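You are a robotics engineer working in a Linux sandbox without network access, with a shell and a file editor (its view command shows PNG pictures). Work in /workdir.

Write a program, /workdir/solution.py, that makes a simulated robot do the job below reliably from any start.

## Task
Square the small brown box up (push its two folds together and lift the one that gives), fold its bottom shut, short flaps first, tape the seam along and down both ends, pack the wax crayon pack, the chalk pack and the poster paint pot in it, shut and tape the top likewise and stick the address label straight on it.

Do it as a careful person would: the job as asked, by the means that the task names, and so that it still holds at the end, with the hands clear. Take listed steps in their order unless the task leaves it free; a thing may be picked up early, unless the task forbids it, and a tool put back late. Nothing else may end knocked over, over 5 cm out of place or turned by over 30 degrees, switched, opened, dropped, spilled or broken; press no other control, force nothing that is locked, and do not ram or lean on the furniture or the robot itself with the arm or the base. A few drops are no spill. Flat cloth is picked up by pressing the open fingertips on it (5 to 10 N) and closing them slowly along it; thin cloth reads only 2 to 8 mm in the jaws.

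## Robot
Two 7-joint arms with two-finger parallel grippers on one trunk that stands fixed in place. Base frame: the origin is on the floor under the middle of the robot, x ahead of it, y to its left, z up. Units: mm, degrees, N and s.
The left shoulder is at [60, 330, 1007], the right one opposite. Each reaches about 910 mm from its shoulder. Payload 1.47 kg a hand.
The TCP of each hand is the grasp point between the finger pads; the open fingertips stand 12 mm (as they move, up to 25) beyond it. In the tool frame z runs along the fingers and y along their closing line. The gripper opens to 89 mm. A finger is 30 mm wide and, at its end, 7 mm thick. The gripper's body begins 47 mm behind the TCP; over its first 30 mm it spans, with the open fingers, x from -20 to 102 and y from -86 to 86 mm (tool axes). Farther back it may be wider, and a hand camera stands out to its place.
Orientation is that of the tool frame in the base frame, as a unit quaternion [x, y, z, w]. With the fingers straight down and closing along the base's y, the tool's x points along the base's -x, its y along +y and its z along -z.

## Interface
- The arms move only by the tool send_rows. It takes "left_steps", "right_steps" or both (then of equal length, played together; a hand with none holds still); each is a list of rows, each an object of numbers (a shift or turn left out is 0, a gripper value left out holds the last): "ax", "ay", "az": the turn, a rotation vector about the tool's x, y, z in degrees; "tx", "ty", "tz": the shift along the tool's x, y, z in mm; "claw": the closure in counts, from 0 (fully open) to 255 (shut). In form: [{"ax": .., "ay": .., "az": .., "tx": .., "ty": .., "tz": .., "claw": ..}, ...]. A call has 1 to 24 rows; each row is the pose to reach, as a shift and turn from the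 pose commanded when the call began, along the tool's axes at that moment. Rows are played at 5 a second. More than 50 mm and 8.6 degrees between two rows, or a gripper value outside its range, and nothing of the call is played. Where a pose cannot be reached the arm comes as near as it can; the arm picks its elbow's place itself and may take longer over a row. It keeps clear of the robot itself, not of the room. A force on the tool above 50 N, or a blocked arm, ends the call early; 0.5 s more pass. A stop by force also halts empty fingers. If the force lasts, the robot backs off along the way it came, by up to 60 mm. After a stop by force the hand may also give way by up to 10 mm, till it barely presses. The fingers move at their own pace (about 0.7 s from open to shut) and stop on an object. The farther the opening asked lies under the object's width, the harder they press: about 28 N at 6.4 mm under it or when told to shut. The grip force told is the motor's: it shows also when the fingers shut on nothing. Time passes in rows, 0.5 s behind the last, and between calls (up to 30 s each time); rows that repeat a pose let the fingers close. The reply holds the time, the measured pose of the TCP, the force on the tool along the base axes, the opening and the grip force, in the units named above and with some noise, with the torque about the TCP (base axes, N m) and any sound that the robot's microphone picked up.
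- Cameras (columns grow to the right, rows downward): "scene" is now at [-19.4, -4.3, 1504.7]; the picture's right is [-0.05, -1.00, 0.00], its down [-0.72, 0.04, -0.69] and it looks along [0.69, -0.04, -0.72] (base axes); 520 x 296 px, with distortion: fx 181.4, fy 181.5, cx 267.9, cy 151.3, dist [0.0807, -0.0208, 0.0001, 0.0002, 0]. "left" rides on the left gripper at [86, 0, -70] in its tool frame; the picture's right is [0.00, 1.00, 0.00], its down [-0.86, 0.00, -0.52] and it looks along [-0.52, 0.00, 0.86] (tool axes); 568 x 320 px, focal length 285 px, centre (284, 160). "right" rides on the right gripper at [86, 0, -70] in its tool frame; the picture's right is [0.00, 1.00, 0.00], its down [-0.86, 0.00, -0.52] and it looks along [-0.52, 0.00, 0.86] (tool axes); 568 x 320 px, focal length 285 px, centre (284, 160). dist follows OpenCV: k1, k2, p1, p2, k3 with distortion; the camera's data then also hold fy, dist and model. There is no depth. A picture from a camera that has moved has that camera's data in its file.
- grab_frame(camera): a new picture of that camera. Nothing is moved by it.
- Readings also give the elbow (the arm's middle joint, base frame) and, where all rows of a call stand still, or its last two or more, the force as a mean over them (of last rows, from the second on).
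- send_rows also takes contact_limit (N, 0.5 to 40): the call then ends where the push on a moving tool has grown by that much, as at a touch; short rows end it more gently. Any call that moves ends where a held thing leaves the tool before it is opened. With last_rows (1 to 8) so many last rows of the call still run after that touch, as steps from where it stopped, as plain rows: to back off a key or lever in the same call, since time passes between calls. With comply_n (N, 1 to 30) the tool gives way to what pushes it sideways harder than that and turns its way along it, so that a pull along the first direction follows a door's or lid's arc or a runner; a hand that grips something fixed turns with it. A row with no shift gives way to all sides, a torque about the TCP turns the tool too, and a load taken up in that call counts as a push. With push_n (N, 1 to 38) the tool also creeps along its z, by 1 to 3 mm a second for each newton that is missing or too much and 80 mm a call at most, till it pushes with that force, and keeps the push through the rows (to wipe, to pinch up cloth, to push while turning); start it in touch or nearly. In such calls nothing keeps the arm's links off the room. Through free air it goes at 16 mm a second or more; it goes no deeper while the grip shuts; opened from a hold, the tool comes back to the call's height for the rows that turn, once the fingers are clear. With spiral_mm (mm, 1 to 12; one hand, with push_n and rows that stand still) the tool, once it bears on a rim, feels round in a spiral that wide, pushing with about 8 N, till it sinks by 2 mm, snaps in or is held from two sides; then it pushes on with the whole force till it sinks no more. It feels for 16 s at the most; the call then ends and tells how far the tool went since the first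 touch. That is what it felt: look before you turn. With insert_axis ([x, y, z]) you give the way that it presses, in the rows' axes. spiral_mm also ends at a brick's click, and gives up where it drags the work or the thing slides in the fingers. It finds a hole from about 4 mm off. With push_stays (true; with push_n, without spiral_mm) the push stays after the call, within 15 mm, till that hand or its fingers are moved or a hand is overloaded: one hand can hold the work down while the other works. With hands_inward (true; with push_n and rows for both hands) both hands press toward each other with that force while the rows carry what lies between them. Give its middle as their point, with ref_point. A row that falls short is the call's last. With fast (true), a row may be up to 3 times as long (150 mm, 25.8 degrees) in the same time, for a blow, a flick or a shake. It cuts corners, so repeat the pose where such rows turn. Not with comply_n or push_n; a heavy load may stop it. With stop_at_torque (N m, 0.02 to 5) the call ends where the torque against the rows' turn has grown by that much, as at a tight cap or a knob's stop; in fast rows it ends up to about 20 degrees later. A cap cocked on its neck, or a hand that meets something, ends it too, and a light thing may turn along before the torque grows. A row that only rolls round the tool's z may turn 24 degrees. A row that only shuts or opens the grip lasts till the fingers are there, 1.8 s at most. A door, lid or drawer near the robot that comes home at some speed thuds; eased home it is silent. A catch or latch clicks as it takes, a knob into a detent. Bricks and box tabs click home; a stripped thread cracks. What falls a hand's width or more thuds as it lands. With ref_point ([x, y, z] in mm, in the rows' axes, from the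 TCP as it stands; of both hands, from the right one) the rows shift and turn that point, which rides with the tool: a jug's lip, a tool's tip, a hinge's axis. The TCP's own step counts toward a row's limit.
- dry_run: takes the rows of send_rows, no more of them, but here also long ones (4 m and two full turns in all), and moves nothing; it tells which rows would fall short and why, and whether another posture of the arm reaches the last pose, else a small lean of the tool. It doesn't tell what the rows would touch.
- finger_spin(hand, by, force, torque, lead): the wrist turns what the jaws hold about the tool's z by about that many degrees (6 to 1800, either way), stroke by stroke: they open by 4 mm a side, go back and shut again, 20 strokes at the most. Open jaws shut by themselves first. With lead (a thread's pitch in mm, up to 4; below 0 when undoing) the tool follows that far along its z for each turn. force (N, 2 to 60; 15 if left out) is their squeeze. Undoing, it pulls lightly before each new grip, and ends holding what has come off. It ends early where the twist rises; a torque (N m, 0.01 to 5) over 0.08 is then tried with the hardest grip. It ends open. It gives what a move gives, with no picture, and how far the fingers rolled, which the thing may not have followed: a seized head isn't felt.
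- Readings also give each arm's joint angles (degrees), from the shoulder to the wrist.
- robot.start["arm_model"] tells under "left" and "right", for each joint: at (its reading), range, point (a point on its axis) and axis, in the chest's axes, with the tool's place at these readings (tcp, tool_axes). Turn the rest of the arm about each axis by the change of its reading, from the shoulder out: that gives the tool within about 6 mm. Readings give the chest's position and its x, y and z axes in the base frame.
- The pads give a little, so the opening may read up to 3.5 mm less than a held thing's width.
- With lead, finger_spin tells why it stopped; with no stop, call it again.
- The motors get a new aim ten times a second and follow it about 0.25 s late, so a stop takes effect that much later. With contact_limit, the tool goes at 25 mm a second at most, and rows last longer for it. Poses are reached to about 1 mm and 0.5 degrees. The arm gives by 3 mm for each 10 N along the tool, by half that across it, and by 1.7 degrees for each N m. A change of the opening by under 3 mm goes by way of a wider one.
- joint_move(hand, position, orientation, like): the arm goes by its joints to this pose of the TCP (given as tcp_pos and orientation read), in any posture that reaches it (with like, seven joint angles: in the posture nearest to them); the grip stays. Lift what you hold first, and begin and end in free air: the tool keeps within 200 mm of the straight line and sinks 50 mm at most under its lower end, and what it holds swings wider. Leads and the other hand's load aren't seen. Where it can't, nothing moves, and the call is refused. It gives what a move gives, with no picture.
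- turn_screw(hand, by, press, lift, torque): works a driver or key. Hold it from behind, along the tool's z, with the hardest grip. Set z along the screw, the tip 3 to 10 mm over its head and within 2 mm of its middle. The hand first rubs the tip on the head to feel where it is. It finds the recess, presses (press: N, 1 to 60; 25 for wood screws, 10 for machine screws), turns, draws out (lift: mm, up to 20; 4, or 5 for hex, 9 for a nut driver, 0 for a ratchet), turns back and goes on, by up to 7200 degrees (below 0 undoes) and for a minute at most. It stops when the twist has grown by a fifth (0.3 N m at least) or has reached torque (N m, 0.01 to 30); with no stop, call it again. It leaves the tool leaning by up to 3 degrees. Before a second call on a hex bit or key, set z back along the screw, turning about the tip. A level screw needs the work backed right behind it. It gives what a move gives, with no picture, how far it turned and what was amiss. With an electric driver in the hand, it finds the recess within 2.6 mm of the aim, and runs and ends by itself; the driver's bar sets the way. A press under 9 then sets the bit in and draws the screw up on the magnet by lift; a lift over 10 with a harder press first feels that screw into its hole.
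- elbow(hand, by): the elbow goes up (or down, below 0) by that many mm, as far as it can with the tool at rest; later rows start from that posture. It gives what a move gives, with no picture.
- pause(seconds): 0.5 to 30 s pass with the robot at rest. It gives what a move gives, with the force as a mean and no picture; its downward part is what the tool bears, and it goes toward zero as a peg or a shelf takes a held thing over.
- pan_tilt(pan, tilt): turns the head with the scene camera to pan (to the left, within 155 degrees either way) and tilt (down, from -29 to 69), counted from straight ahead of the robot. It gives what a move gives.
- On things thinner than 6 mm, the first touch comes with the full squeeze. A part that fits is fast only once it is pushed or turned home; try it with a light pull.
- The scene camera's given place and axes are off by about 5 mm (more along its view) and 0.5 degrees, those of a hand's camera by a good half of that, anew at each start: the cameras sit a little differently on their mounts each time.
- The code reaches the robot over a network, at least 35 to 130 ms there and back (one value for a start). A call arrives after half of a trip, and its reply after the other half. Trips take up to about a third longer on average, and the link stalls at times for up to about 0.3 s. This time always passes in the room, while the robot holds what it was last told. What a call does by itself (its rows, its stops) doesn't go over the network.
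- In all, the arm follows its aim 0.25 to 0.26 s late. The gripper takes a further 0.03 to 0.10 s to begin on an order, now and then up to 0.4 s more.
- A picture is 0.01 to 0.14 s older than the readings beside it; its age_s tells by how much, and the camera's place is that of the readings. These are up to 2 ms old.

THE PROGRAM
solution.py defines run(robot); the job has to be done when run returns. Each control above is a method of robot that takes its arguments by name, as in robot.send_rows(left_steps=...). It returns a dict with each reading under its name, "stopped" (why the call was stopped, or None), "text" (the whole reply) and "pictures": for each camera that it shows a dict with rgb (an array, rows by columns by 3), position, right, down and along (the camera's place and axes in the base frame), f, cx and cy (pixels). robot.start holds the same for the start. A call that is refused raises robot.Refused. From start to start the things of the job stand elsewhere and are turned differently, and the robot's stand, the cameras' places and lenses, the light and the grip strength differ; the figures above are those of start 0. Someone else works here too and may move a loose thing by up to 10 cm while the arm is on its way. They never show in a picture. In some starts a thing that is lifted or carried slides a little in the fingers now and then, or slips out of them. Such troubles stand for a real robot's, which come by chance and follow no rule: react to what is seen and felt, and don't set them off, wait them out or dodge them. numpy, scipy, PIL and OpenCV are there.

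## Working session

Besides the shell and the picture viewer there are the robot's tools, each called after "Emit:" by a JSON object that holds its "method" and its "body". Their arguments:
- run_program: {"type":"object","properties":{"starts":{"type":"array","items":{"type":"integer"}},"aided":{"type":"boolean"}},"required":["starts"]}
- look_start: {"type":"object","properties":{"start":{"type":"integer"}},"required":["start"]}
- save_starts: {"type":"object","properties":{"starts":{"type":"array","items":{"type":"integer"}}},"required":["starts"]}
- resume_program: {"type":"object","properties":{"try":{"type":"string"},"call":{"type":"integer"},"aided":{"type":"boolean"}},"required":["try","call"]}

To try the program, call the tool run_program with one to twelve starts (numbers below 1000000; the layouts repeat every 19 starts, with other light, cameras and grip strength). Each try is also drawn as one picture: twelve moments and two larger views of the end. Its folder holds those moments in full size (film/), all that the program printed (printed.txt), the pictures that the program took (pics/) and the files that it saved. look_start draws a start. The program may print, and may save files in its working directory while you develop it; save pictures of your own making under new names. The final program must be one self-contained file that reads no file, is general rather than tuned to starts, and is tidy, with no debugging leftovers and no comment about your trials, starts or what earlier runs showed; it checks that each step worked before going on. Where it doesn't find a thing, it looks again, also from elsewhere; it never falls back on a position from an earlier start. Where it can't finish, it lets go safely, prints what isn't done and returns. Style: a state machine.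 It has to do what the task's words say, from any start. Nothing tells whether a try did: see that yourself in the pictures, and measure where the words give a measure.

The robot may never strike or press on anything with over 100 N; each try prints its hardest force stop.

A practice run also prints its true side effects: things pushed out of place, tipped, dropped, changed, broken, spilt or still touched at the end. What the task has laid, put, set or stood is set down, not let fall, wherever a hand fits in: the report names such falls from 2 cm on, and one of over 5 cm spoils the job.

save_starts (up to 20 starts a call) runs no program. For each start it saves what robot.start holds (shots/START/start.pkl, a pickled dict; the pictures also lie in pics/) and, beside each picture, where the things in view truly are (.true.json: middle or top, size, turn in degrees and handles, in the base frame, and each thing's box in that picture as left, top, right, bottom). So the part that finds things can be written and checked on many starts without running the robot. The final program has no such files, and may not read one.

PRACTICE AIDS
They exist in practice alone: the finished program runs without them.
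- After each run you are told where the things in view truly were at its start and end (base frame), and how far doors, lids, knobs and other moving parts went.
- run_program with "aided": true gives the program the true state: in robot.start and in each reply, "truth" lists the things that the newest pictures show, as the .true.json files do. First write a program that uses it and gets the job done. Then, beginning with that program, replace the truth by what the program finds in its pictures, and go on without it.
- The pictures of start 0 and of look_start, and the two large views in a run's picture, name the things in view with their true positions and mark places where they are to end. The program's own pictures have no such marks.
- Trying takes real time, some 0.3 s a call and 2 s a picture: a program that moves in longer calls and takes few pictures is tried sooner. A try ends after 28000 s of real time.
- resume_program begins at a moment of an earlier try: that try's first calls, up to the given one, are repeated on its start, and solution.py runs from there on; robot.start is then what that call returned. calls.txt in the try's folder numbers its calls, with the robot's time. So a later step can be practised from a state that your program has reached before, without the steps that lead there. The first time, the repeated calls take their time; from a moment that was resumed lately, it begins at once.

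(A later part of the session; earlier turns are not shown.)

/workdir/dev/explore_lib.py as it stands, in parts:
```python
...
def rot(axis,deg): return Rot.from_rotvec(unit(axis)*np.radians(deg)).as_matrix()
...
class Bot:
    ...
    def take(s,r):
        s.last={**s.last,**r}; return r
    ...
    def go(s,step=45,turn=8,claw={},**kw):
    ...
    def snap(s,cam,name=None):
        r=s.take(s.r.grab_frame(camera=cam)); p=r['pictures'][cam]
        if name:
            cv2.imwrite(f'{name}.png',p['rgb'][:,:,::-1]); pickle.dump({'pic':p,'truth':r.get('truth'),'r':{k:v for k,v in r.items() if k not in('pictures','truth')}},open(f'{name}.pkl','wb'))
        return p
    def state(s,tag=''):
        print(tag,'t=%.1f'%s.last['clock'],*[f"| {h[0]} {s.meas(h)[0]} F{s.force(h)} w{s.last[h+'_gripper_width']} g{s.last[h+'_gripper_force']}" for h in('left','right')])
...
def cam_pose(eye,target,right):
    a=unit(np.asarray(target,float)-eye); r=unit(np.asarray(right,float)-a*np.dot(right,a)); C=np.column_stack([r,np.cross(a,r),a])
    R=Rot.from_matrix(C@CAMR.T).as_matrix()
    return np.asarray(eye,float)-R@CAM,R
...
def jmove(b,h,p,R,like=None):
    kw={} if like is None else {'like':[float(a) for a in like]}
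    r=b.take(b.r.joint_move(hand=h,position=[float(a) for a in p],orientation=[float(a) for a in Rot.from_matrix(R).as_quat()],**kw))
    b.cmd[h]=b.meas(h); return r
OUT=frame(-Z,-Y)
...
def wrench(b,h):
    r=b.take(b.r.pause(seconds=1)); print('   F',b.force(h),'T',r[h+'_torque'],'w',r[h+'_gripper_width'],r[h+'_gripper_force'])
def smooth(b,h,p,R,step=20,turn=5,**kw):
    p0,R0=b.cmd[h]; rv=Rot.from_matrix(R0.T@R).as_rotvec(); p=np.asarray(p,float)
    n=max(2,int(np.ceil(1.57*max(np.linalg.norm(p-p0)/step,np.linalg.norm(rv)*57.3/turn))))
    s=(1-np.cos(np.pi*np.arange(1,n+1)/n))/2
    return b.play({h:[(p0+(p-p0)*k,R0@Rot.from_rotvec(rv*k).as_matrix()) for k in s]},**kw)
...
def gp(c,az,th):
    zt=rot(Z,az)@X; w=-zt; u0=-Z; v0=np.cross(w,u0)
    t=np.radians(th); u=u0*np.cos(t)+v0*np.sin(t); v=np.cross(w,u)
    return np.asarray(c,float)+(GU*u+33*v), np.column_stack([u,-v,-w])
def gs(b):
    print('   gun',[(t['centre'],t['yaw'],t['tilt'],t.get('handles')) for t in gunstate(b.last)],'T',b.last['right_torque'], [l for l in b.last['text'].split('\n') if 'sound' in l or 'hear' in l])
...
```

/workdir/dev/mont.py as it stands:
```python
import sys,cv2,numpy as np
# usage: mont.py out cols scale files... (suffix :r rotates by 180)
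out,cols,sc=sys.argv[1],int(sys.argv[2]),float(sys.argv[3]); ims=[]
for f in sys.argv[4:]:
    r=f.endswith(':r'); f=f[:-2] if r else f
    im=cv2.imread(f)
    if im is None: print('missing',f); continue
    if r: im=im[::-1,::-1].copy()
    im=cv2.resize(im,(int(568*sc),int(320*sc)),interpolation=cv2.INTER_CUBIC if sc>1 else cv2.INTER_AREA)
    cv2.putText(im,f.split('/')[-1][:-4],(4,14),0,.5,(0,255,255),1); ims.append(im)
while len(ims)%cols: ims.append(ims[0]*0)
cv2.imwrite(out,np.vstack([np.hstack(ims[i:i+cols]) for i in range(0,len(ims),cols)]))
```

Emit:
{"method": "run_program", "body": {"starts": [16], "aided": true}}

```text
start 16: the program ran to its end; ended at 48 s after 30 calls; force stops 0; side effects: parcel gun is still touched; parcel chalk is still touched; picture: runs/008_start16/film.png
truly, at the start (base frame, mm): small brown box middle [673.0, -185.0, 734.0], turned -90.0 degrees; wax crayon pack middle [598.0, 2.0, 741.0], turned -87.0 degrees; small brown box inside top [628.0, -185.0, 810.0], turned -90.0 degrees; chalk pack middle [593.0, 90.0, 748.0], turned -94.0 degrees; poster paint pot middle [687.0, 173.0, 758.0], turned -54.0 degrees; address label middle [803.0, 40.0, 805.0], turned -90.0 degrees; small brown box front bottom flap middle [584.0, -185.0, 734.0], turned to 0.0 degrees (shut 90.0, open 0.0); small brown box left bottom flap middle [588.0, -150.0, 740.0], turned to 0.0 degrees (shut 90.0, open 0.0); small brown box back bottom flap middle [584.0, -335.0, 743.0], turned to 0.0 degrees (shut 90.0, open 0.0); small brown box left wall middle [673.0, -150.0, 740.0], turned to 2.0 degrees (shut 90.0, open 0.0); label feeder middle [804.0, 40.0, 767.0], turned -90.0 degrees; small brown box back wall middle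 [673.0, -335.0, 743.0], turned to 178.0 degrees (shut 90.0, open 0.0)
truly, at the end (base frame, mm): wax crayon pack middle [598.0, 2.0, 741.0], turned -87.0 degrees; small brown box inside top [628.0, -185.0, 810.0], turned -90.0 degrees; address label middle [803.0, 40.0, 805.0], turned -90.0 degrees; red tape gun middle [666.0, -375.0, 942.0], turned -115.0 degrees; small brown box left wall middle [673.0, -150.0, 740.0], turned to 2.0 degrees (shut 90.0, open 0.0); small brown box left bottom flap middle [588.0, -150.0, 740.0], turned to 0.0 degrees (shut 90.0, open 0.0); small brown box front bottom flap middle [584.0, -185.0, 734.0], turned to -0.0 degrees (shut 90.0, open 0.0); small brown box left top flap middle [758.0, -150.0, 740.0], turned to 0.0 degrees (shut 90.0, open 0.0); small brown box front top flap middle [762.0, -185.0, 734.0], turned to -0.0 degrees (shut 90.0, open 0.0); small brown box back wall middle [673.0, -335.0, 743.0], turned to 178.0 degrees (shut 90.0, open 0.0); small brown box back bottom flap middle [584.0, -335.0, 743.0], turned to 0.0 degrees (shut 90.0, open 0.0); small brown box back top flap middle [762.0, -335.0, 743.0], turned to 0.0 degrees (shut 90.0, open 0.0); label feeder middle [804.0, 40.0, 767.0], turned -90.0 degrees; box leaflet middle [1072.0, -300.0, 863.0], turned -90.0 degrees
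truly, parts that move: small brown box front bottom flap turns from 90 (shut) to 0 (open) degrees: 0 at the start, 0 to 0 on the way, -0 at the end; small brown box left bottom flap turns from 90 (shut) to 0 (open) degrees: 0 at the start, 0 to 0 on the way, 0 at the end; small brown box back bottom flap turns from 90 (shut) to 0 (open) degrees: 0 at the start, 0 to 0 on the way, 0 at the end; small brown box left wall turns from 90 (shut) to 0 (open) degrees: 2 at the start, 2 to 2 on the way, 2 at the end; small brown box back wall turns from 90 (shut) to 0 (open) degrees: 178 at the start, 178 to 178 on the way, 178 at the end; small brown box back top flap turns from 90 (shut) to 0 (open) degrees: 0 at the start, 0 to 0 on the way, 0 at the end; small brown box front top flap turns from 90 (shut) to 0 (open) degrees: 0 at the start, 0 to 0 on the way, -0 at the end; small brown box left top flap turns from 90 (shut) to 0 (open) degrees: 0 at the start, 0 to 0 on the way, 0 at the end
02, 0.09, -0.02] w 22.2 27.7
[-45.9, 47.1, 26.9, 80.7, 75.7, 76.7, 56.5]
   gun [([753.0, -425.0, 971.0], -80.0, 90, [[738.0, -416.0, 1064.0]])] T [0.02, 0.09, -0.02] []
STOP stopped in row 16 (left hand): the arm was blocked (hand on something outside); the commanded pose is now the measured one
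 t=30.3 | l [ 642.2 -173.9  811.7] F[-0.1  0.1  0. ] w0.0 g19.3 | r [ 737.3 -417.2 1008.6] F[-0.3  0.5 -4.6] w22.2 g28.0
   gun [([753.0, -425.0, 971.0], -73.0, 90, [[738.0, -416.0, 1065.0]])] T [0.04, 0.08, 0.01] []
STOP stopped in row 1 (right hand): the force on the tool changed by as much as was asked; the commanded pose now lies on the row's line, as far along as the tool got
touch t=33.7 | l [ 641.4 -173.7  811.7] F[0.3 0.2 0.1] w0.0 g19.3 | r [ 737.6 -416.7  932.2] F[-0.4  0.3 -2.3] w22.2 g27.9
   F [-0.2 -0.3 -2.7] T [0.06, 0.08, 0.01] w 22.2 28.4
   gun [([752.0, -425.0, 895.0], -111.0, 90, [[738.0, -416.0, 988.0]])] T [0.06, 0.08, 0.01] []
   F [-0.9 -0.8  3.7] T [0.1, 0.22, 0.03] w 22.2 27.9
1 t=39.6 | l [ 641.2 -173.8  811.8] F[-0.2  0.1  0.1] w0.0 g19.4 | r [ 717.  -404.6  932.5] F[ 0.5 -1.1  4.3] w22.2 g28.4
   gun [([733.0, -412.0, 895.0], -78.0, 90, [[717.0, -403.0, 989.0]])] T [0.12, 0.14, 0.03] []
2 t=41.4 | l [ 641.2 -173.8  811.8] F[0.8 0.9 0.3] w0.0 g19.4 | r [ 695.4 -391.7  933. ] F[0.5 0.3 5.4] w22.2 g27.5
   gun [([711.0, -399.0, 896.0], -144.0, 90, [[696.0, -391.0, 989.0]])] T [0.17, 0.18, -0.01] []
3 t=43.2 | l [ 641.2 -173.8  811.9] F[-0.2 -0.6  0. ] w0.0 g19.4 | r [ 673.1 -379.7  933.2] F[0.  0.1 6.5] w22.2 g28.1
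   gun [([689.0, -387.0, 896.0], 11.0, 90, [[674.0, -379.0, 989.0]])] T [0.2, 0.17, -0.04] []
4 t=45.1 | l [ 641.2 -173.8  811.8] F[0.9 0.3 0.8] w0.0 g19.5 | r [ 651.9 -368.2  933.8] F[ 1.1 -0.6  4.5] w22.2 g27.7
   gun [([668.0, -376.0, 896.0], -3.0, 90, [[653.0, -367.0, 990.0]])] T [0.16, 0.08, 0.02] []
lift t=47.9 | l [ 641.3 -173.9  811.7] F[-0.2 -0.6 -0.1] w0.0 g20.0 | r [ 650.4 -366.8  979.2] F[ 0.3  0.2 -4.4] w22.2 g28.1
   gun [([666.0, -375.0, 942.0], -115.0, 90, [[651.0, -366.0, 1035.0]])] T [0.06, 0.09, -0.02] []
['wax crayon pack', 'small brown box inside', 'chalk pack', 'poster paint pot', 'address label', 'red tape gun', 'small brown box left wall', 'small brown box left bottom flap', 'small brown box front bottom flap', 'small brown box left top flap', 'small brown box front top flap', 'small brown box back wall', 'small brown box back bottom flap', 'small brown box back top flap', 'label feeder', 'box leaflet']
```

```bash
cd /workdir; d=$(ls -d runs/* | tail -1); cd $d; cat printed.txt | cut -c1-350 | head -12; python3 ../../dev/mont.py /workdir/m.png 3 1.2 a1.png s1.png a2.png a3.png b?.png
```

```text
down t=10.6 | l [ 479.4  150.  1000.6] F[-0.2  0.   0.2] w88.8 g0.0 | r [ 673.  -573.8  759.3] F[ 0.7  0.6 -0.2] w40.4 g0.0
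 t=14.7 | l [ 479.6  149.9 1000.5] F[0.  0.6 0.2] w88.8 g0.1 | r [ 671.8 -573.8  827.8] F[ 0.9 -0.4 -2.9] w22.2 g27.9
   gun [([706.0, -550.0, 831.0], 10.0, 15, [[617.0, -583.0, 827.0]])] T [-0.16, 0.27, 0.02] []
 t=18.4 | l [ 479.8  149.8 1000.4] F[ 0.6 -0.4 -0.5] w88.8 g0.1 | r [ 658.5 -380.   960.4] F[ 0.4  0.5 -5. ] w22.2 g27.8
   gun [([694.0, -366.0, 976.0], 10.0, 70, [[603.0, -389.0, 960.0]])] T [-0.12, 0.23, 0.01] []
upright t=23.3 | l [ 479.8  149.8 1000.4] F[ 0.3 -0.1 -0.5] w88.8 g0.0 | r [ 737.1 -417.  1008. ] F[ 0.6  0.4 -4.4] w22.2 g27.6
   F [ 0.3  0.  -5. ] T [0.02, 0.09, -0.02] w 22.2 27.7
[-45.9, 47.1, 26.9, 80.7, 75.7, 76.7, 56.5]
   gun [([753.0, -425.0, 971.0], -80.0, 90, [[738.0, -416.0, 1064.0]])] T [0.02, 0.09, -0.02] []
STOP stopped in row 16 (left hand): the arm was blocked (hand on something outside); the commanded pose is now the measured one
 t=30.3 | l [ 642.2 -173.9  811.7] F[-0.1  0.1  0. ] w0.0 g19.3 | r [ 737.3 -417.2 1008.6] F[-0.3  0.5 -4.6] w22.2 g28.0
   gun [([753.0, -425.0, 971.0], -73.0, 90, [[738.0, -416.0, 1065.0]])] T [0.04, 0.08, 0.01] []
```

View /workdir/m.png

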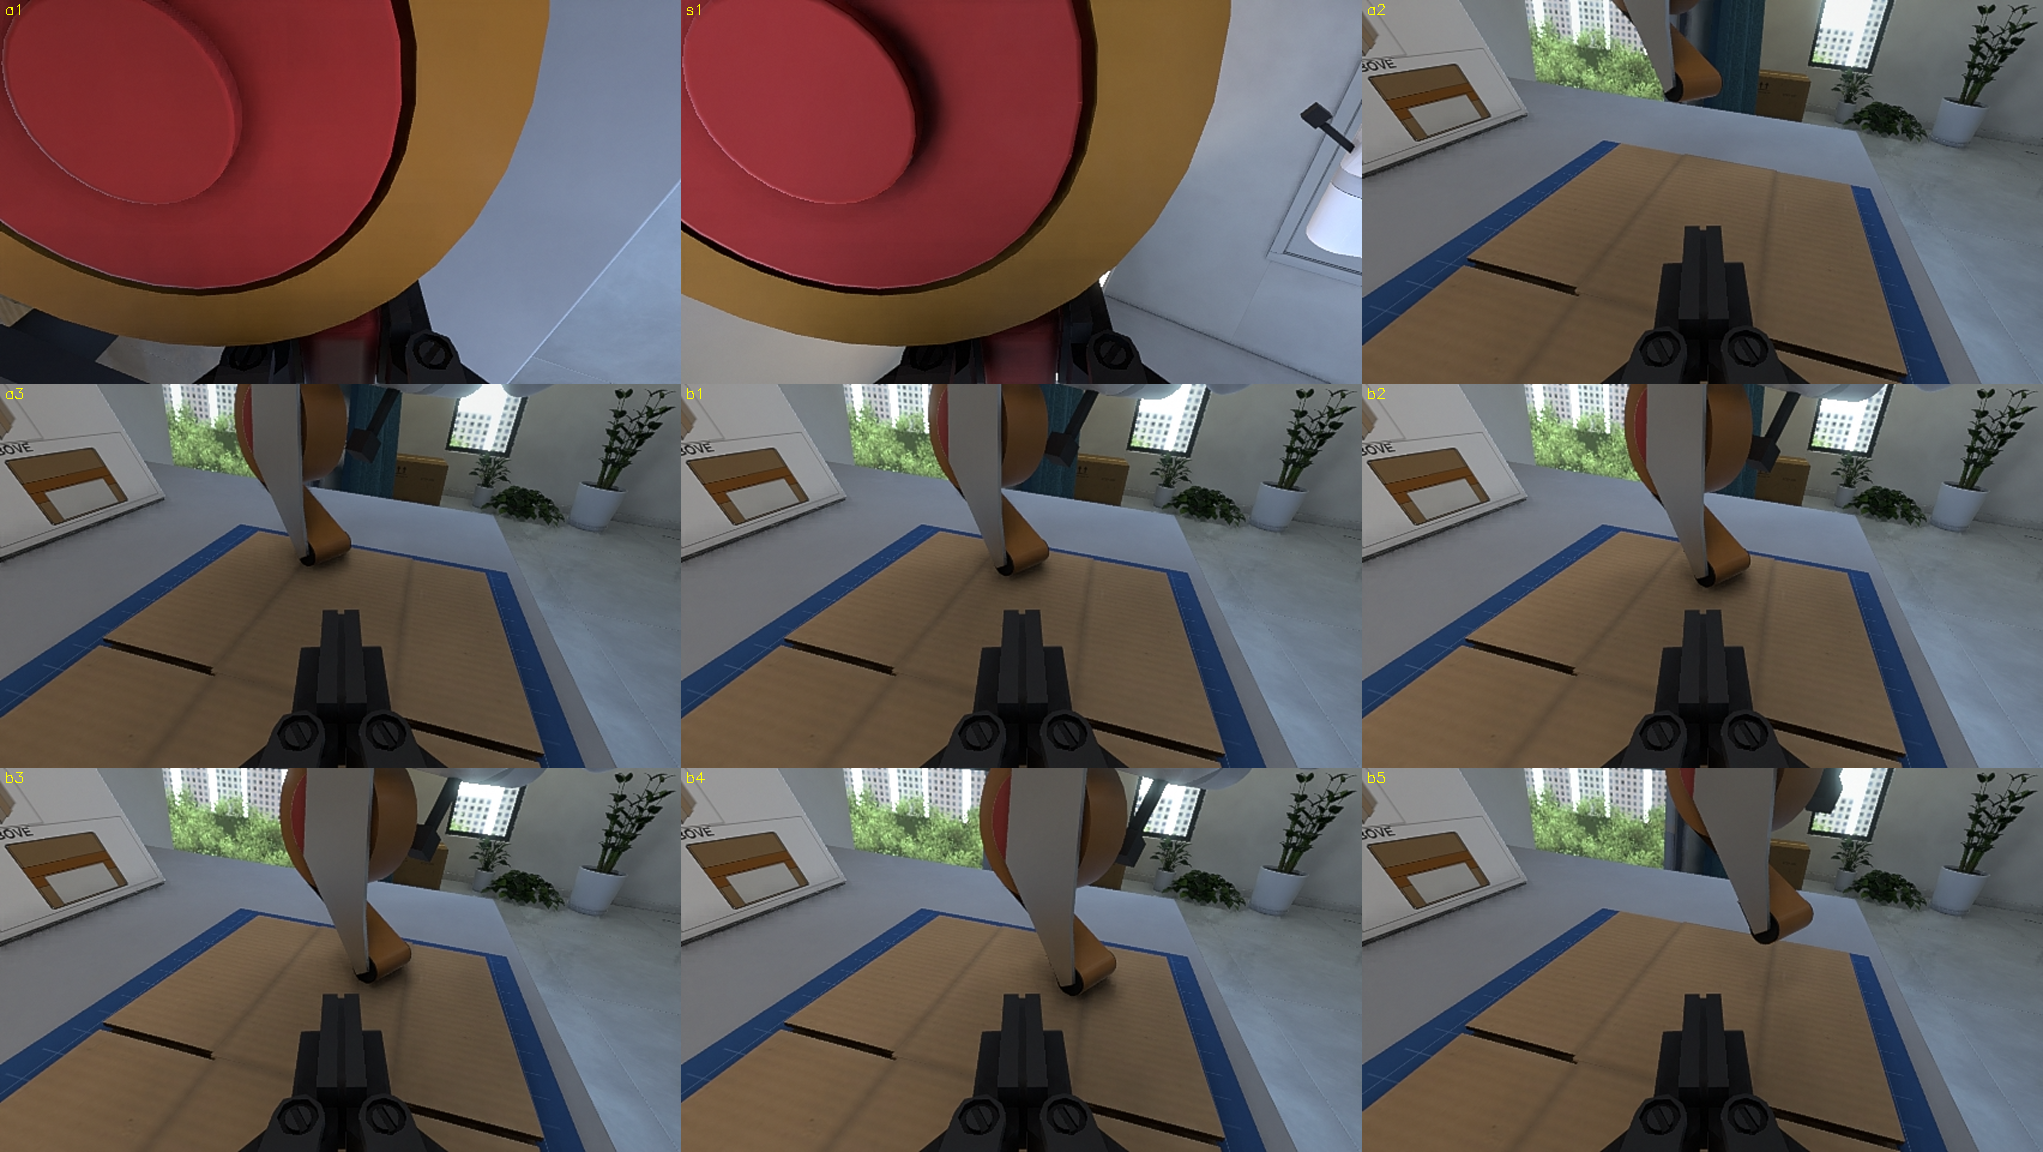

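```bash
cd /workdir; cat runs/008_start16/calls.txt | head -22; cat > dev/e5.py <<'E'
def run(robot):
    b=Bot(robot); AZ=60
    d=rot(Z,AZ+90)@X
    b.go(left=(b.cmd['left'][0]+[-40,60,90],b.cmd['left'][1]))
    b.go(left=cam_pose([640,-150,960],[700,-360,770],rot(Z,-80)@-Y))
    for i,(th,dz) in enumerate([(30,6),(0,9),(-25,5),(-37,5)]):
        c=np.array([690,-380,755.])
        smooth(b,'right',*gp(c+[0,0,40],AZ,th),30,8); b.go(right=gp(c+[0,0,12],AZ,th),step=15)
        b.go(right=gp(c-[0,0,20],AZ,th),contact_limit=5); b.state('touch %d'%th); gs(b)
        p,R=b.cmd['right']; p=p-[0,0,dz]
        b.go(right=(p,R)); wrench(b,'right')
        b.go(right=(p+d*20,R),step=5); b.state(); gs(b)
        b.go(right=(p+d*60,R),step=5); b.state(); gs(b)
        b.go(right=(p+d*60+[0,0,40],R),step=8); b.state('lift'); b.snap('left','b%d'%i); gs(b)
    print([t['name'] for t in b.last['truth']])
E
cat dev/explore_lib.py dev/e5.py > solution.py
```

```text
1 4.2 s joint_move
2 7.1 s joint_move
3 8.3 s send_rows
4 10.6 s send_rows
5 11.8 s send_rows
6 14.7 s send_rows
7 14.8 s grab_frame
8 18.4 s send_rows
9 23.3 s send_rows
10 24.9 s pause
11 25.0 s grab_frame
12 28.9 s send_rows
13 30.3 s send_rows
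14 30.4 s grab_frame
15 32.1 s send_rows
16 33.7 s send_rows
17 35.3 s pause
18 35.5 s grab_frame
19 36.3 s send_rows
20 38.0 s pause
21 39.6 s send_rows
22 39.7 s grab_frame
```

Emit:
{"method": "resume_program", "body": {"try": "runs/008_start16", "call": 14, "aided": true}}

```text
start 16: the program ran to its end; ended at 87 s after 38 calls; force stops 0; side effects: parcel gun is still touched; picture: runs/009_start16/film.png
truly, at the start (base frame, mm): small brown box middle [673.0, -185.0, 734.0], turned -90.0 degrees; wax crayon pack middle [598.0, 2.0, 741.0], turned -87.0 degrees; small brown box inside top [628.0, -185.0, 810.0], turned -90.0 degrees; chalk pack middle [593.0, 90.0, 748.0], turned -94.0 degrees; poster paint pot middle [687.0, 173.0, 758.0], turned -54.0 degrees; address label middle [803.0, 40.0, 805.0], turned -90.0 degrees; small brown box front bottom flap middle [584.0, -185.0, 734.0], turned to 0.0 degrees (shut 90.0, open 0.0); small brown box left bottom flap middle [588.0, -150.0, 740.0], turned to 0.0 degrees (shut 90.0, open 0.0); small brown box back bottom flap middle [584.0, -335.0, 743.0], turned to 0.0 degrees (shut 90.0, open 0.0); small brown box left wall middle [673.0, -150.0, 740.0], turned to 2.0 degrees (shut 90.0, open 0.0); label feeder middle [804.0, 40.0, 767.0], turned -90.0 degrees; small brown box back wall middle [673.0, -335.0, 743.0], turned to 178.0 degrees (shut 90.0, open 0.0)
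truly, at the end (base frame, mm): wax crayon pack middle [598.0, 2.0, 741.0], turned -87.0 degrees; small brown box inside top [628.0, -185.0, 810.0], turned -90.0 degrees; chalk pack middle [600.0, 84.0, 748.0], turned -94.0 degrees; poster paint pot middle [687.0, 173.0, 758.0], turned -54.0 degrees; address label middle [803.0, 40.0, 805.0], turned -90.0 degrees; red tape gun middle [746.0, -411.0, 869.0], turned 150.0 degrees; small brown box left wall middle [673.0, -150.0, 740.0], turned to 2.0 degrees (shut 90.0, open 0.0); small brown box front bottom flap middle [584.0, -185.0, 734.0], turned to 0.0 degrees (shut 90.0, open 0.0); small brown box left bottom flap middle [588.0, -150.0, 740.0], turned to 0.0 degrees (shut 90.0, open 0.0); small brown box left top flap middle [758.0, -150.0, 740.0], turned to 0.0 degrees (shut 90.0, open 0.0); small brown box front top flap middle [762.0, -185.0, 734.0], turned to -0.0 degrees (shut 90.0, open 0.0); small brown box back wall middle [673.0, -335.0, 743.0], turned to 178.0 degrees (shut 90.0, open 0.0); small brown box back top flap middle [762.0, -335.0, 743.0], turned to 0.0 degrees (shut 90.0, open 0.0); small brown box back bottom flap middle [584.0, -335.0, 743.0], turned to 0.0 degrees (shut 90.0, open 0.0); label feeder middle [804.0, 40.0, 767.0], turned -90.0 degrees; box leaflet middle [1072.0, -300.0, 863.0], turned -90.0 degrees
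truly, parts that move: small brown box front bottom flap turns from 90 (shut) to 0 (open) degrees: 0 at the start, 0 to 0 on the way, 0 at the end; small brown box left bottom flap turns from 90 (shut) to 0 (open) degrees: 0 at the start, 0 to 0 on the way, 0 at the end; small brown box back bottom flap turns from 90 (shut) to 0 (open) degrees: 0 at the start, 0 to 0 on the way, 0 at the end; small brown box left wall turns from 90 (shut) to 0 (open) degrees: 2 at the start, 2 to 2 on the way, 2 at the end; small brown box back wall turns from 90 (shut) to 0 (open) degrees: 178 at the start, 178 to 178 on the way, 178 at the end; small brown box back top flap turns from 90 (shut) to 0 (open) degrees: 0 at the start, 0 to 0 on the way, 0 at the end; small brown box front top flap turns from 90 (shut) to 0 (open) degrees: 0 at the start, 0 to 0 on the way, -0 at the end; small brown box left top flap turns from 90 (shut) to 0 (open) degrees: 0 at the start, 0 to 0 on the way, 0 at the end
pose now lies on the row's line, as far along as the tool got
touch -25 t=65.6 | l [ 656.  -202.2  862.4] F[0.3 0.  0. ] w0.0 g19.1 | r [ 783.  -431.3  900.6] F[ 0.6  0.  -2.3] w22.0 g27.9
   gun [([783.0, -430.0, 860.0], 151.0, 90, [[805.0, -442.0, 952.0]])] T [0.05, 0.09, -0.02] []
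   F [ 0.9 -0.6  3.3] T [0.33, 0.47, 0.04] w 22.0 27.7
 t=69.5 | l [ 655.9 -202.2  862.4] F[0.3 1.1 0.5] w0.0 g19.4 | r [ 765.1 -421.7  899.2] F[ 0.1 -0.9  3.3] w22.0 g27.6
   gun [([765.0, -420.0, 859.0], 151.0, 90, [[788.0, -433.0, 950.0]])] T [0.41, 0.47, -0.03] []
 t=71.9 | l [ 655.9 -202.1  862.5] F[-0.4 -0.5  0.3] w0.0 g19.2 | r [ 730.4 -400.1  899.2] F[-0.4  0.   4.1] w22.0 g28.4
   gun [([730.0, -399.0, 859.0], 151.0, 90, [[753.0, -412.0, 950.0]])] T [0.41, 0.64, 0.01] []
lift t=73.6 | l [ 656.  -202.3  862.3] F[ 0.7  0.3 -0.6] w0.0 g19.4 | r [ 728.9 -401.8  935.4] F[-0.7  0.5 -4. ] w22.0 g28.1
   gun [([729.0, -401.0, 895.0], 151.0, 90, [[751.0, -412.0, 987.0]])] T [0.0, -0.03, 0.02] []
STOP stopped in row 1 (right hand): the force on the tool changed by as much as was asked; the commanded pose now lies on the row's line, as far along as the tool got
touch -37 t=78.4 | l [ 656.  -202.2  862.4] F[-0.1 -0.5  0.2] w0.0 g19.8 | r [ 804.3 -446.6  875.3] F[-0.7  0.4 -2.4] w22.0 g28.6
   gun [([798.0, -441.0, 835.0], 150.0, 90, [[835.0, -463.0, 920.0]])] T [0.04, 0.09, 0.02] []
   F [ 0.7 -0.3  2.6] T [0.42, 0.57, 0.02] w 22.0 27.9
 t=82.3 | l [ 655.9 -202.2  862.4] F[-0.3 -0.3 -0.4] w0.0 g19.4 | r [ 787.6 -437.3  872.4] F[ 0.9 -0.7  3.2] w22.0 g27.9
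   gun [([780.0, -432.0, 833.0], 150.0, 90, [[819.0, -454.0, 917.0]])] T [0.56, 0.69, -0.03] []
 t=84.7 | l [ 655.9 -202.2  862.5] F[0.2 0.1 0.1] w0.0 g19.4 | r [ 753.6 -417.4  872.3] F[ 0.4 -0.1  3.9] w22.9 g27.9
   gun [([746.0, -412.0, 833.0], 150.0, 90, [[785.0, -434.0, 916.0]])] T [0.57, 0.74, 0.0] []
lift t=86.4 | l [ 656.  -202.2  862.3] F[ 0.1 -0.2 -1. ] w0.0 g19.8 | r [ 752.5 -416.5  908.7] F[ 0.2 -0.8 -4.6] w21.8 g28.2
   gun [([746.0, -411.0, 869.0], 150.0, 90, [[783.0, -433.0, 954.0]])] T [-0.02, -0.06, -0.02] []
['wax crayon pack', 'small brown box inside', 'chalk pack', 'poster paint pot', 'address label', 'red tape gun', 'small brown box left wall', 'small brown box front bottom flap', 'small brown box left bottom flap', 'small brown box left top flap', 'small brown box front top flap', 'small brown box back wall', 'small brown box back top flap', 'small brown box back bottom flap', 'label feeder', 'box leaflet']
```

```bash
cd /workdir; d=$(ls -d runs/* | tail -1); cd $d; cat printed.txt | cut -c1-250 | head -24; python3 ../../dev/mont.py /workdir/m.png 2 1.5  b?.png
```

```text
STOP stopped in row 1 (right hand): the force on the tool changed by as much as was asked; the commanded pose now lies on the row's line, as far along as the tool got
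touch 30 t=39.2 | l [ 656.  -202.2  862.4] F[ 0.4 -0.1 -0.8] w0.0 g19.0 | r [ 638.6 -350.   924.9] F[-0.5  0.8 -2. ] w22.0 g28.0
   gun [([669.0, -366.0, 902.0], -29.0, 90, [[615.0, -335.0, 974.0]])] T [0.04, 0.08, -0.01] []
   F [-0.6  0.6  4.6] T [0.0, -0.27, -0.01] w 22.0 28.2
 t=43.1 | l [ 655.9 -202.1  862.5] F[-0.7  0.2  0.7] w0.0 g18.9 | r [ 621.4 -340.9  923.5] F[ 0.3 -0.9  3.8] w22.0 g27.9
   gun [([652.0, -357.0, 901.0], -29.0, 90, [[596.0, -326.0, 972.0]])] T [-0.13, -0.43, -0.01] []
 t=45.5 | l [ 655.9 -202.2  862.5] F[-0.5 -0.4 -0.6] w0.0 g19.4 | r [ 587.3 -319.7  923.3] F[ 1.5 -0.4  5.5] w22.0 g27.4
   gun [([618.0, -336.0, 901.0], -29.0, 90, [[562.0, -304.0, 971.0]])] T [-0.23, -0.56, -0.05] []
lift t=47.1 | l [ 656.  -202.2  862.4] F[ 0.   0.2 -0.4] w0.0 g19.4 | r [ 585.5 -319.6  959.2] F[-0.2  0.4 -4.4] w22.0 g27.8
   gun [([615.0, -335.0, 936.0], -30.0, 90, [[561.0, -304.0, 1008.0]])] T [0.1, 0.19, -0.02] []
STOP stopped in row 1 (right hand): the force on the tool changed by as much as was asked; the commanded pose now lies on the row's line, as far along as the tool got
touch 0 t=52.4 | l [ 656.  -202.2  862.4] F[-0.5 -0.5 -0.2] w0.0 g19.7 | r [ 717.2 -397.2  932.2] F[-0.4  0.7 -2.9] w22.0 g27.5
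   gun [([733.0, -405.0, 895.0], 154.0, 90, [[718.0, -397.0, 989.0]])] T [0.06, 0.11, 0.04] []
   F [-0.2 -0.6  9. ] T [0.16, 0.45, 0.08] w 22.0 27.6
 t=56.3 | l [ 655.8 -202.1  862.6] F[ 0.7  0.4 -0.6] w0.0 g19.2 | r [ 702.8 -386.4  932.3] F[ 1.7 -1.1 11.3] w22.0 g27.4
   gun [([718.0, -394.0, 896.0], -156.0, 90, [[703.0, -386.0, 989.0]])] T [0.24, 0.1, -0.06] []
 t=58.7 | l [ 655.8 -202.1  862.6] F[ 0.5 -0.9 -0.1] w0.0 g19.9 | r [ 668.5 -366.4  933. ] F[ 1.4 -1.4 10.7] w22.0 g28.0
   gun [([684.0, -374.0, 896.0], -176.0, 90, [[669.0, -365.0, 990.0]])] T [0.26, 0.12, -0.01] []
lift t=60.4 | l [ 656.  -202.2  862.3] F[0.1 0.  0.4] w0.0 g19.4 | r [ 665.8 -366.5  963.4] F[ 0.6  0.8 -3.3] w22.0 g27.7
   gun [([681.0, -375.0, 927.0], -154.0, 89, [[667.0, -365.0, 1020.0]])] T [0.06, 0.06, 0.0] []
STOP stopped in row 1 (right hand): the force on the tool changed by as much as was asked; the commanded pose now lies on the row's line, as far along as the tool got
touch -25 t=65.6 | l [ 656.  -202.2  862.4] F[0.3 0.  0. ] w0.0 g19.1 | r [ 783.  -431.3  900.6] F[ 0.6  0.  -2.3] w22.0 g27.9
   gun [([783.0, -430.0, 860.0], 151.0, 90, [[805.0, -442.0, 952.0]])] T [0.05, 0.09, -0.02] []
   F [ 0.9 -0.6  3.3] T [0.33, 0.47, 0.04] w 22.0 27.7
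```

View /workdir/m.png

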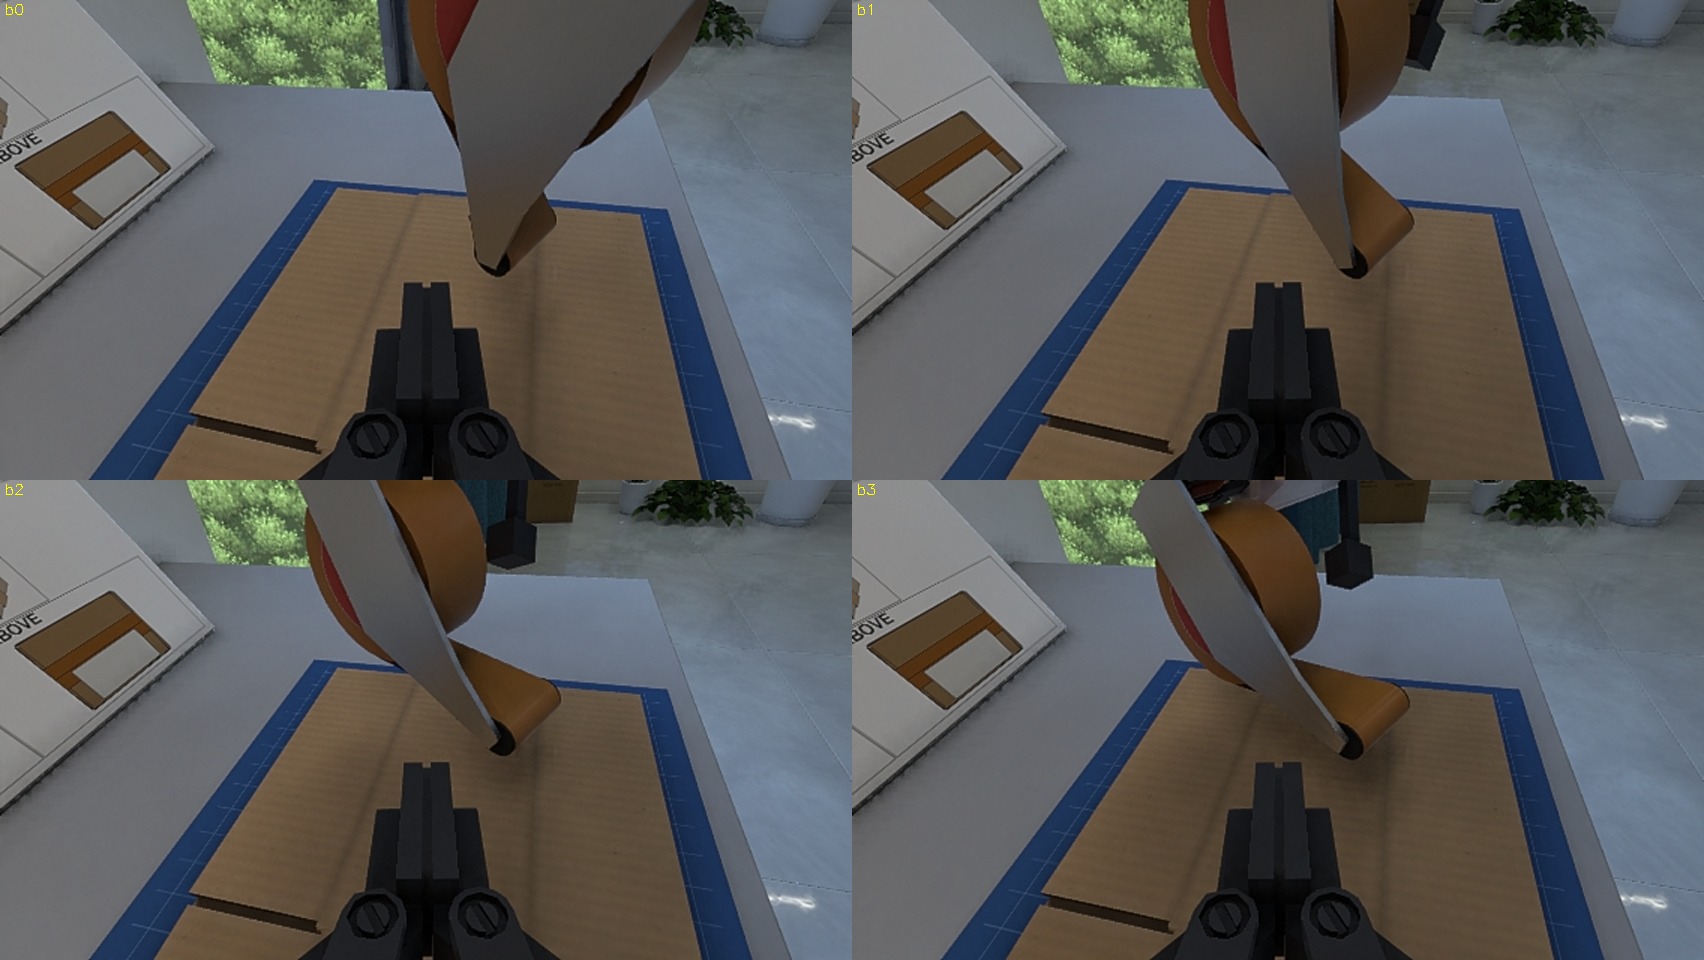

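```bash
cd /workdir; cat > dev/e6.py <<'E'
def run(robot):
    b=Bot(robot)
    jmove(b,'left',[330,480,1150],OUT,[0,0,0,90,0,90,0])
    jmove(b,'right',[330,-520,1150],OUT,[0,0,0,90,0,90,0])
    b.take(robot.pan_tilt(pan=-12,tilt=48))
    b.snap('scene','sc')
    b.go(right=cam_pose([660,-400,1230],[680,-400,740],-Y),left=cam_pose([660,120,1200],[690,100,740],-Y))
    b.snap('right','r1'); b.snap('left','l1')
    b.go(right=cam_pose([690,-580,1130],[700,-590,740],-Y))
    b.snap('right','r2')
E
cat dev/explore_lib.py dev/e6.py > solution.py
```

```text
(no output)
```

Emit:
{"method": "run_program", "body": {"starts": [0,1,2,3,4,5,6,7,8,9,10,11], "aided": true}}

```text
start 0: the program ran to its end; ended at 14 s after 9 calls; force stops 0; side effects: none; picture: runs/010_start0/film.png
truly, at the start (base frame, mm): small brown box middle [693.0, -188.0, 734.0], turned -94.0 degrees; wax crayon pack middle [578.0, 16.0, 741.0], turned -89.0 degrees; small brown box inside top [649.0, -185.0, 810.0], turned -94.0 degrees; chalk pack middle [627.0, 155.0, 748.0], turned 70.0 degrees; poster paint pot middle [742.0, 216.0, 758.0], turned -159.0 degrees; address label middle [848.0, 35.0, 805.0], turned -92.0 degrees; small brown box front bottom flap middle [605.0, -181.0, 734.0], turned to 0.0 degrees (shut 90.0, open 0.0); small brown box left bottom flap middle [611.0, -147.0, 740.0], turned to 0.0 degrees (shut 90.0, open 0.0); small brown box back bottom flap middle [593.0, -331.0, 743.0], turned to 0.0 degrees (shut 90.0, open 0.0); small brown box right bottom flap middle [594.0, -366.0, 736.0], turned to -0.0 degrees (shut 90.0, open 0.0); small brown box left wall middle [696.0, -153.0, 740.0], turned to 2.0 degrees (shut 90.0, open 0.0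); small brown box back wall middle [682.0, -338.0, 743.0], turned to 178.0 degrees (shut 90.0, open 0.0); small brown box left top flap middle [781.0, -160.0, 740.0], turned to 0.0 degrees (shut 90.0, open 0.0); small brown box front top flap middle [782.0, -195.0, 734.0], turned to 0.0 degrees (shut 90.0, open 0.0); small brown box back top flap middle [770.0, -345.0, 743.0], turned to 0.0 degrees (shut 90.0, open 0.0)
truly, at the end (base frame, mm): small brown box middle [693.0, -188.0, 734.0], turned -94.0 degrees; wax crayon pack middle [578.0, 16.0, 741.0], turned -89.0 degrees; small brown box inside top [649.0, -185.0, 810.0], turned -94.0 degrees; chalk pack middle [627.0, 155.0, 748.0], turned 70.0 degrees; poster paint pot middle [742.0, 216.0, 758.0], turned -159.0 degrees; address label middle [848.0, 35.0, 805.0], turned -92.0 degrees; red tape gun middle [708.0, -544.0, 759.0], turned 6.0 degrees; small brown box right wall middle [679.0, -373.0, 736.0], turned to 2.0 degrees (shut 90.0, open 0.0); small brown box right top flap middle [764.0, -379.0, 736.0], turned to -0.0 degrees (shut 90.0, open 0.0); small brown box back wall middle [682.0, -338.0, 743.0], turned to 178.0 degrees (shut 90.0, open 0.0); small brown box back bottom flap middle [593.0, -331.0, 743.0], turned to 0.0 degrees (shut 90.0, open 0.0); small brown box back top flap middle [770.0, -345.0, 743.0], turned to 0.0 degrees (shut 90.0, open 0.0); label feeder middle [849.0, 35.0, 767.0], turned -92.0 degrees; small brown box left bottom flap middle [611.0, -147.0, 740.0], turned to 0.0 degrees (shut 90.0, open 0.0); small brown box left wall middle [696.0, -153.0, 740.0], turned to 2.0 degrees (shut 90.0, open 0.0)
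truly, parts that move: small brown box front bottom flap turns from 90 (shut) to 0 (open) degrees: 0 at the start, 0 to 0 on the way, 0 at the end; small brown box left bottom flap turns from 90 (shut) to 0 (open) degrees: 0 at the start, 0 to 0 on the way, 0 at the end; small brown box back bottom flap turns from 90 (shut) to 0 (open) degrees: 0 at the start, 0 to 0 on the way, 0 at the end; small brown box right bottom flap turns from 90 (shut) to 0 (open) degrees: -0 at the start, -0 to -0 on the way, -0 at the end; small brown box left wall turns from 90 (shut) to 0 (open) degrees: 2 at the start, 2 to 2 on the way, 2 at the end; small brown box back wall turns from 90 (shut) to 0 (open) degrees: 178 at the start, 178 to 178 on the way, 178 at the end; small brown box left top flap turns from 90 (shut) to 0 (open) degrees: 0 at the start, 0 to 0 on the way, 0 at the end; small brown box front top flap turns from 90 (shut) to 0 (open) degrees: 0 at the start, 0 to 0 on the way, 0 at the end

start 1: the program ran to its end; ended at 13 s after 9 calls; force stops 0; side effects: none; picture: runs/010_start1/film.png
truly, at the start (base frame, mm): small brown box middle [656.0, -293.0, 734.0], turned -93.0 degrees; wax crayon pack middle [592.0, -68.0, 741.0], turned 75.0 degrees; small brown box inside top [612.0, -290.0, 810.0], turned -93.0 degrees; chalk pack middle [578.0, 50.0, 748.0], turned -8.0 degrees; poster paint pot middle [554.0, 138.0, 758.0], turned -7.0 degrees; address label middle [806.0, -21.0, 805.0], turned -72.0 degrees; small brown box back bottom flap middle [560.0, -438.0, 743.0], turned to 0.0 degrees (shut 90.0, open 0.0); small brown box front bottom flap middle [568.0, -288.0, 734.0], turned to 0.0 degrees (shut 90.0, open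 0.0); small brown box left bottom flap middle [574.0, -253.0, 740.0], turned to 0.0 degrees (shut 90.0, open 0.0); small brown box back wall middle [648.0, -443.0, 743.0], turned to 178.0 degrees (shut 90.0, open 0.0); small brown box left wall middle [658.0, -258.0, 740.0], turned to 2.0 degrees (shut 90.0, open 0.0); small brown box back top flap middle [737.0, -447.0, 743.0], turned to 0.0 degrees (shut 90.0, open 0.0); small brown box front top flap middle [745.0, -298.0, 734.0], turned to 0.0 degrees (shut 90.0, open 0.0); small brown box left top flap middle [743.0, -262.0, 740.0], turned to 0.0 degrees (shut 90.0, open 0.0); red tape gun middle [703.0, -668.0, 759.0], turned 11.0 degrees; label feeder middle [807.0, -21.0, 767.0], turned -72.0 degrees
truly, at the end (base frame, mm): small brown box middle [656.0, -293.0, 734.0], turned -93.0 degrees; wax crayon pack middle [592.0, -68.0, 741.0], turned 75.0 degrees; small brown box inside top [612.0, -290.0, 810.0], turned -93.0 degrees; chalk pack middle [578.0, 50.0, 748.0], turned -8.0 degrees; poster paint pot middle [554.0, 138.0, 758.0], turned -7.0 degrees; address label middle [806.0, -21.0, 805.0], turned -72.0 degrees; red tape gun middle [703.0, -668.0, 759.0], turned 11.0 degrees; small brown box back wall middle [648.0, -443.0, 743.0], turned to 178.0 degrees (shut 90.0, open 0.0); small brown box back top flap middle [737.0, -447.0, 743.0], turned to 0.0 degrees (shut 90.0, open 0.0); small brown box back bottom flap middle [560.0, -438.0, 743.0], turned to 0.0 degrees (shut 90.0, open 0.0); label feeder middle [807.0, -21.0, 767.0], turned -72.0 degrees; small brown box front top flap middle [745.0, -298.0, 734.0], turned to 0.0 degrees (shut 90.0, open 0.0); small brown box front bottom flap middle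 [568.0, -288.0, 734.0], turned to 0.0 degrees (shut 90.0, open 0.0); small brown box left wall middle [658.0, -258.0, 740.0], turned to 2.0 degrees (shut 90.0, open 0.0); small brown box left top flap middle [743.0, -262.0, 740.0], turned to 0.0 degrees (shut 90.0, open 0.0); small brown box left bottom flap middle [574.0, -253.0, 740.0], turned to 0.0 degrees (shut 90.0, open 0.0)
truly, parts that move: small brown box back bottom flap turns from 90 (shut) to 0 (open) degrees: 0 at the start, 0 to 0 on the way, 0 at the end; small brown box front bottom flap turns from 90 (shut) to 0 (open) degrees: 0 at the start, 0 to 0 on the way, 0 at the end; small brown box left bottom flap turns from 90 (shut) to 0 (open) degrees: 0 at the start, 0 to 0 on the way, 0 at the end; small brown box back wall turns from 90 (shut) to 0 (open) degrees: 178 at the start, 178 to 178 on the way, 178 at the end; small brown box left wall turns from 90 (shut) to 0 (open) degrees: 2 at the start, 2 to 2 on the way, 2 at the end; small brown box back top flap turns from 90 (shut) to 0 (open) degrees: 0 at the start, 0 to 0 on the way, 0 at the end; small brown box front top flap turns from 90 (shut) to 0 (open) degrees: 0 at the start, 0 to 0 on the way, 0 at the end; small brown box left top flap turns from 90 (shut) to 0 (open) degrees: 0 at the start, 0 to 0 on the way, 0 at the end

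start 2: the program ran to its end; ended at 14 s after 9 calls; force stops 0; side effects: none; picture: runs/010_start2/film.png
truly, at the start (base frame, mm): small brown box middle [696.0, -184.0, 734.0], turned -85.0 degrees; wax crayon pack middle [560.0, -35.0, 742.0], turned 94.0 degrees; small brown box inside top [652.0, -188.0, 810.0], turned -85.0 degrees; chalk pack middle [580.0, 71.0, 748.0], turned 134.0 degrees; poster paint pot middle [569.0, 198.0, 758.0], turned -113.0 degrees; address label middle [858.0, 16.0, 805.0], turned -108.0 degrees; small brown box left bottom flap middle [609.0, -157.0, 740.0], turned to 0.0 degrees (shut 90.0, open 0.0); small brown box front bottom flap middle [608.0, -192.0, 734.0], turned to 0.0 degrees (shut 90.0, open 0.0); small brown box back bottom flap middle [621.0, -341.0, 743.0], turned to 0.0 degrees (shut 90.0, open 0.0); small brown box left wall middle [693.0, -149.0, 740.0], turned to 2.0 degrees (shut 90.0, open 0.0)
truly, at the end (base frame, mm): small brown box middle [696.0, -184.0, 734.0], turned -85.0 degrees; wax crayon pack middle [560.0, -35.0, 742.0], turned 94.0 degrees; small brown box inside top [652.0, -188.0, 810.0], turned -85.0 degrees; chalk pack middle [580.0, 71.0, 748.0], turned 134.0 degrees; poster paint pot middle [569.0, 198.0, 758.0], turned -113.0 degrees; address label middle [858.0, 16.0, 805.0], turned -108.0 degrees; red tape gun middle [768.0, -568.0, 759.0], turned 7.0 degrees; small brown box right bottom flap middle [628.0, -376.0, 736.0], turned to -0.0 degrees (shut 90.0, open 0.0); small brown box right wall middle [712.0, -369.0, 736.0], turned to 2.0 degrees (shut 90.0, open 0.0); small brown box back bottom flap middle [621.0, -341.0, 743.0], turned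 to 0.0 degrees (shut 90.0, open 0.0); small brown box back wall middle [709.0, -334.0, 743.0], turned to 178.0 degrees (shut 90.0, open 0.0); small brown box right top flap middle [797.0, -361.0, 736.0], turned to -0.0 degrees (shut 90.0, open 0.0); small brown box back top flap middle [798.0, -326.0, 743.0], turned to 0.0 degrees (shut 90.0, open 0.0); label feeder middle [859.0, 16.0, 767.0], turned -108.0 degrees; small brown box left bottom flap middle [609.0, -157.0, 740.0], turned to 0.0 degrees (shut 90.0, open 0.0); small brown box left wall middle [693.0, -149.0, 740.0], turned to 2.0 degrees (shut 90.0, open 0.0)
truly, parts that move: small brown box left bottom flap turns from 90 (shut) to 0 (open) degrees: 0 at the start, 0 to 0 on the way, 0 at the end; small brown box front bottom flap turns from 90 (shut) to 0 (open) degrees: 0 at the start, 0 to 0 on the way, 0 at the end; small brown box back bottom flap turns from 90 (shut) to 0 (open) degrees: 0 at the start, 0 to 0 on the way, 0 at the end; small brown box left wall turns from 90 (shut) to 0 (open) degrees: 2 at the start, 2 to 2 on the way, 2 at the end; small brown box back wall turns from 90 (shut) to 0 (open) degrees: 178 at the start, 178 to 178 on the way, 178 at the end; small brown box back top flap turns from 90 (shut) to 0 (open) degrees: 0 at the start, 0 to 0 on the way, 0 at the end; small brown box right bottom flap turns from 90 (shut) to 0 (open) degrees: -0 at the start, -0 to -0 on the way, -0 at the end; small brown box right wall turns from 90 (shut) to 0 (open) degrees: 2 at the start, 2 to 2 on the way, 2 at the end

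start 3: the program ran to its end; ended at 12 s after 9 calls; force stops 0; side effects: none; picture: runs/010_start3/film.png
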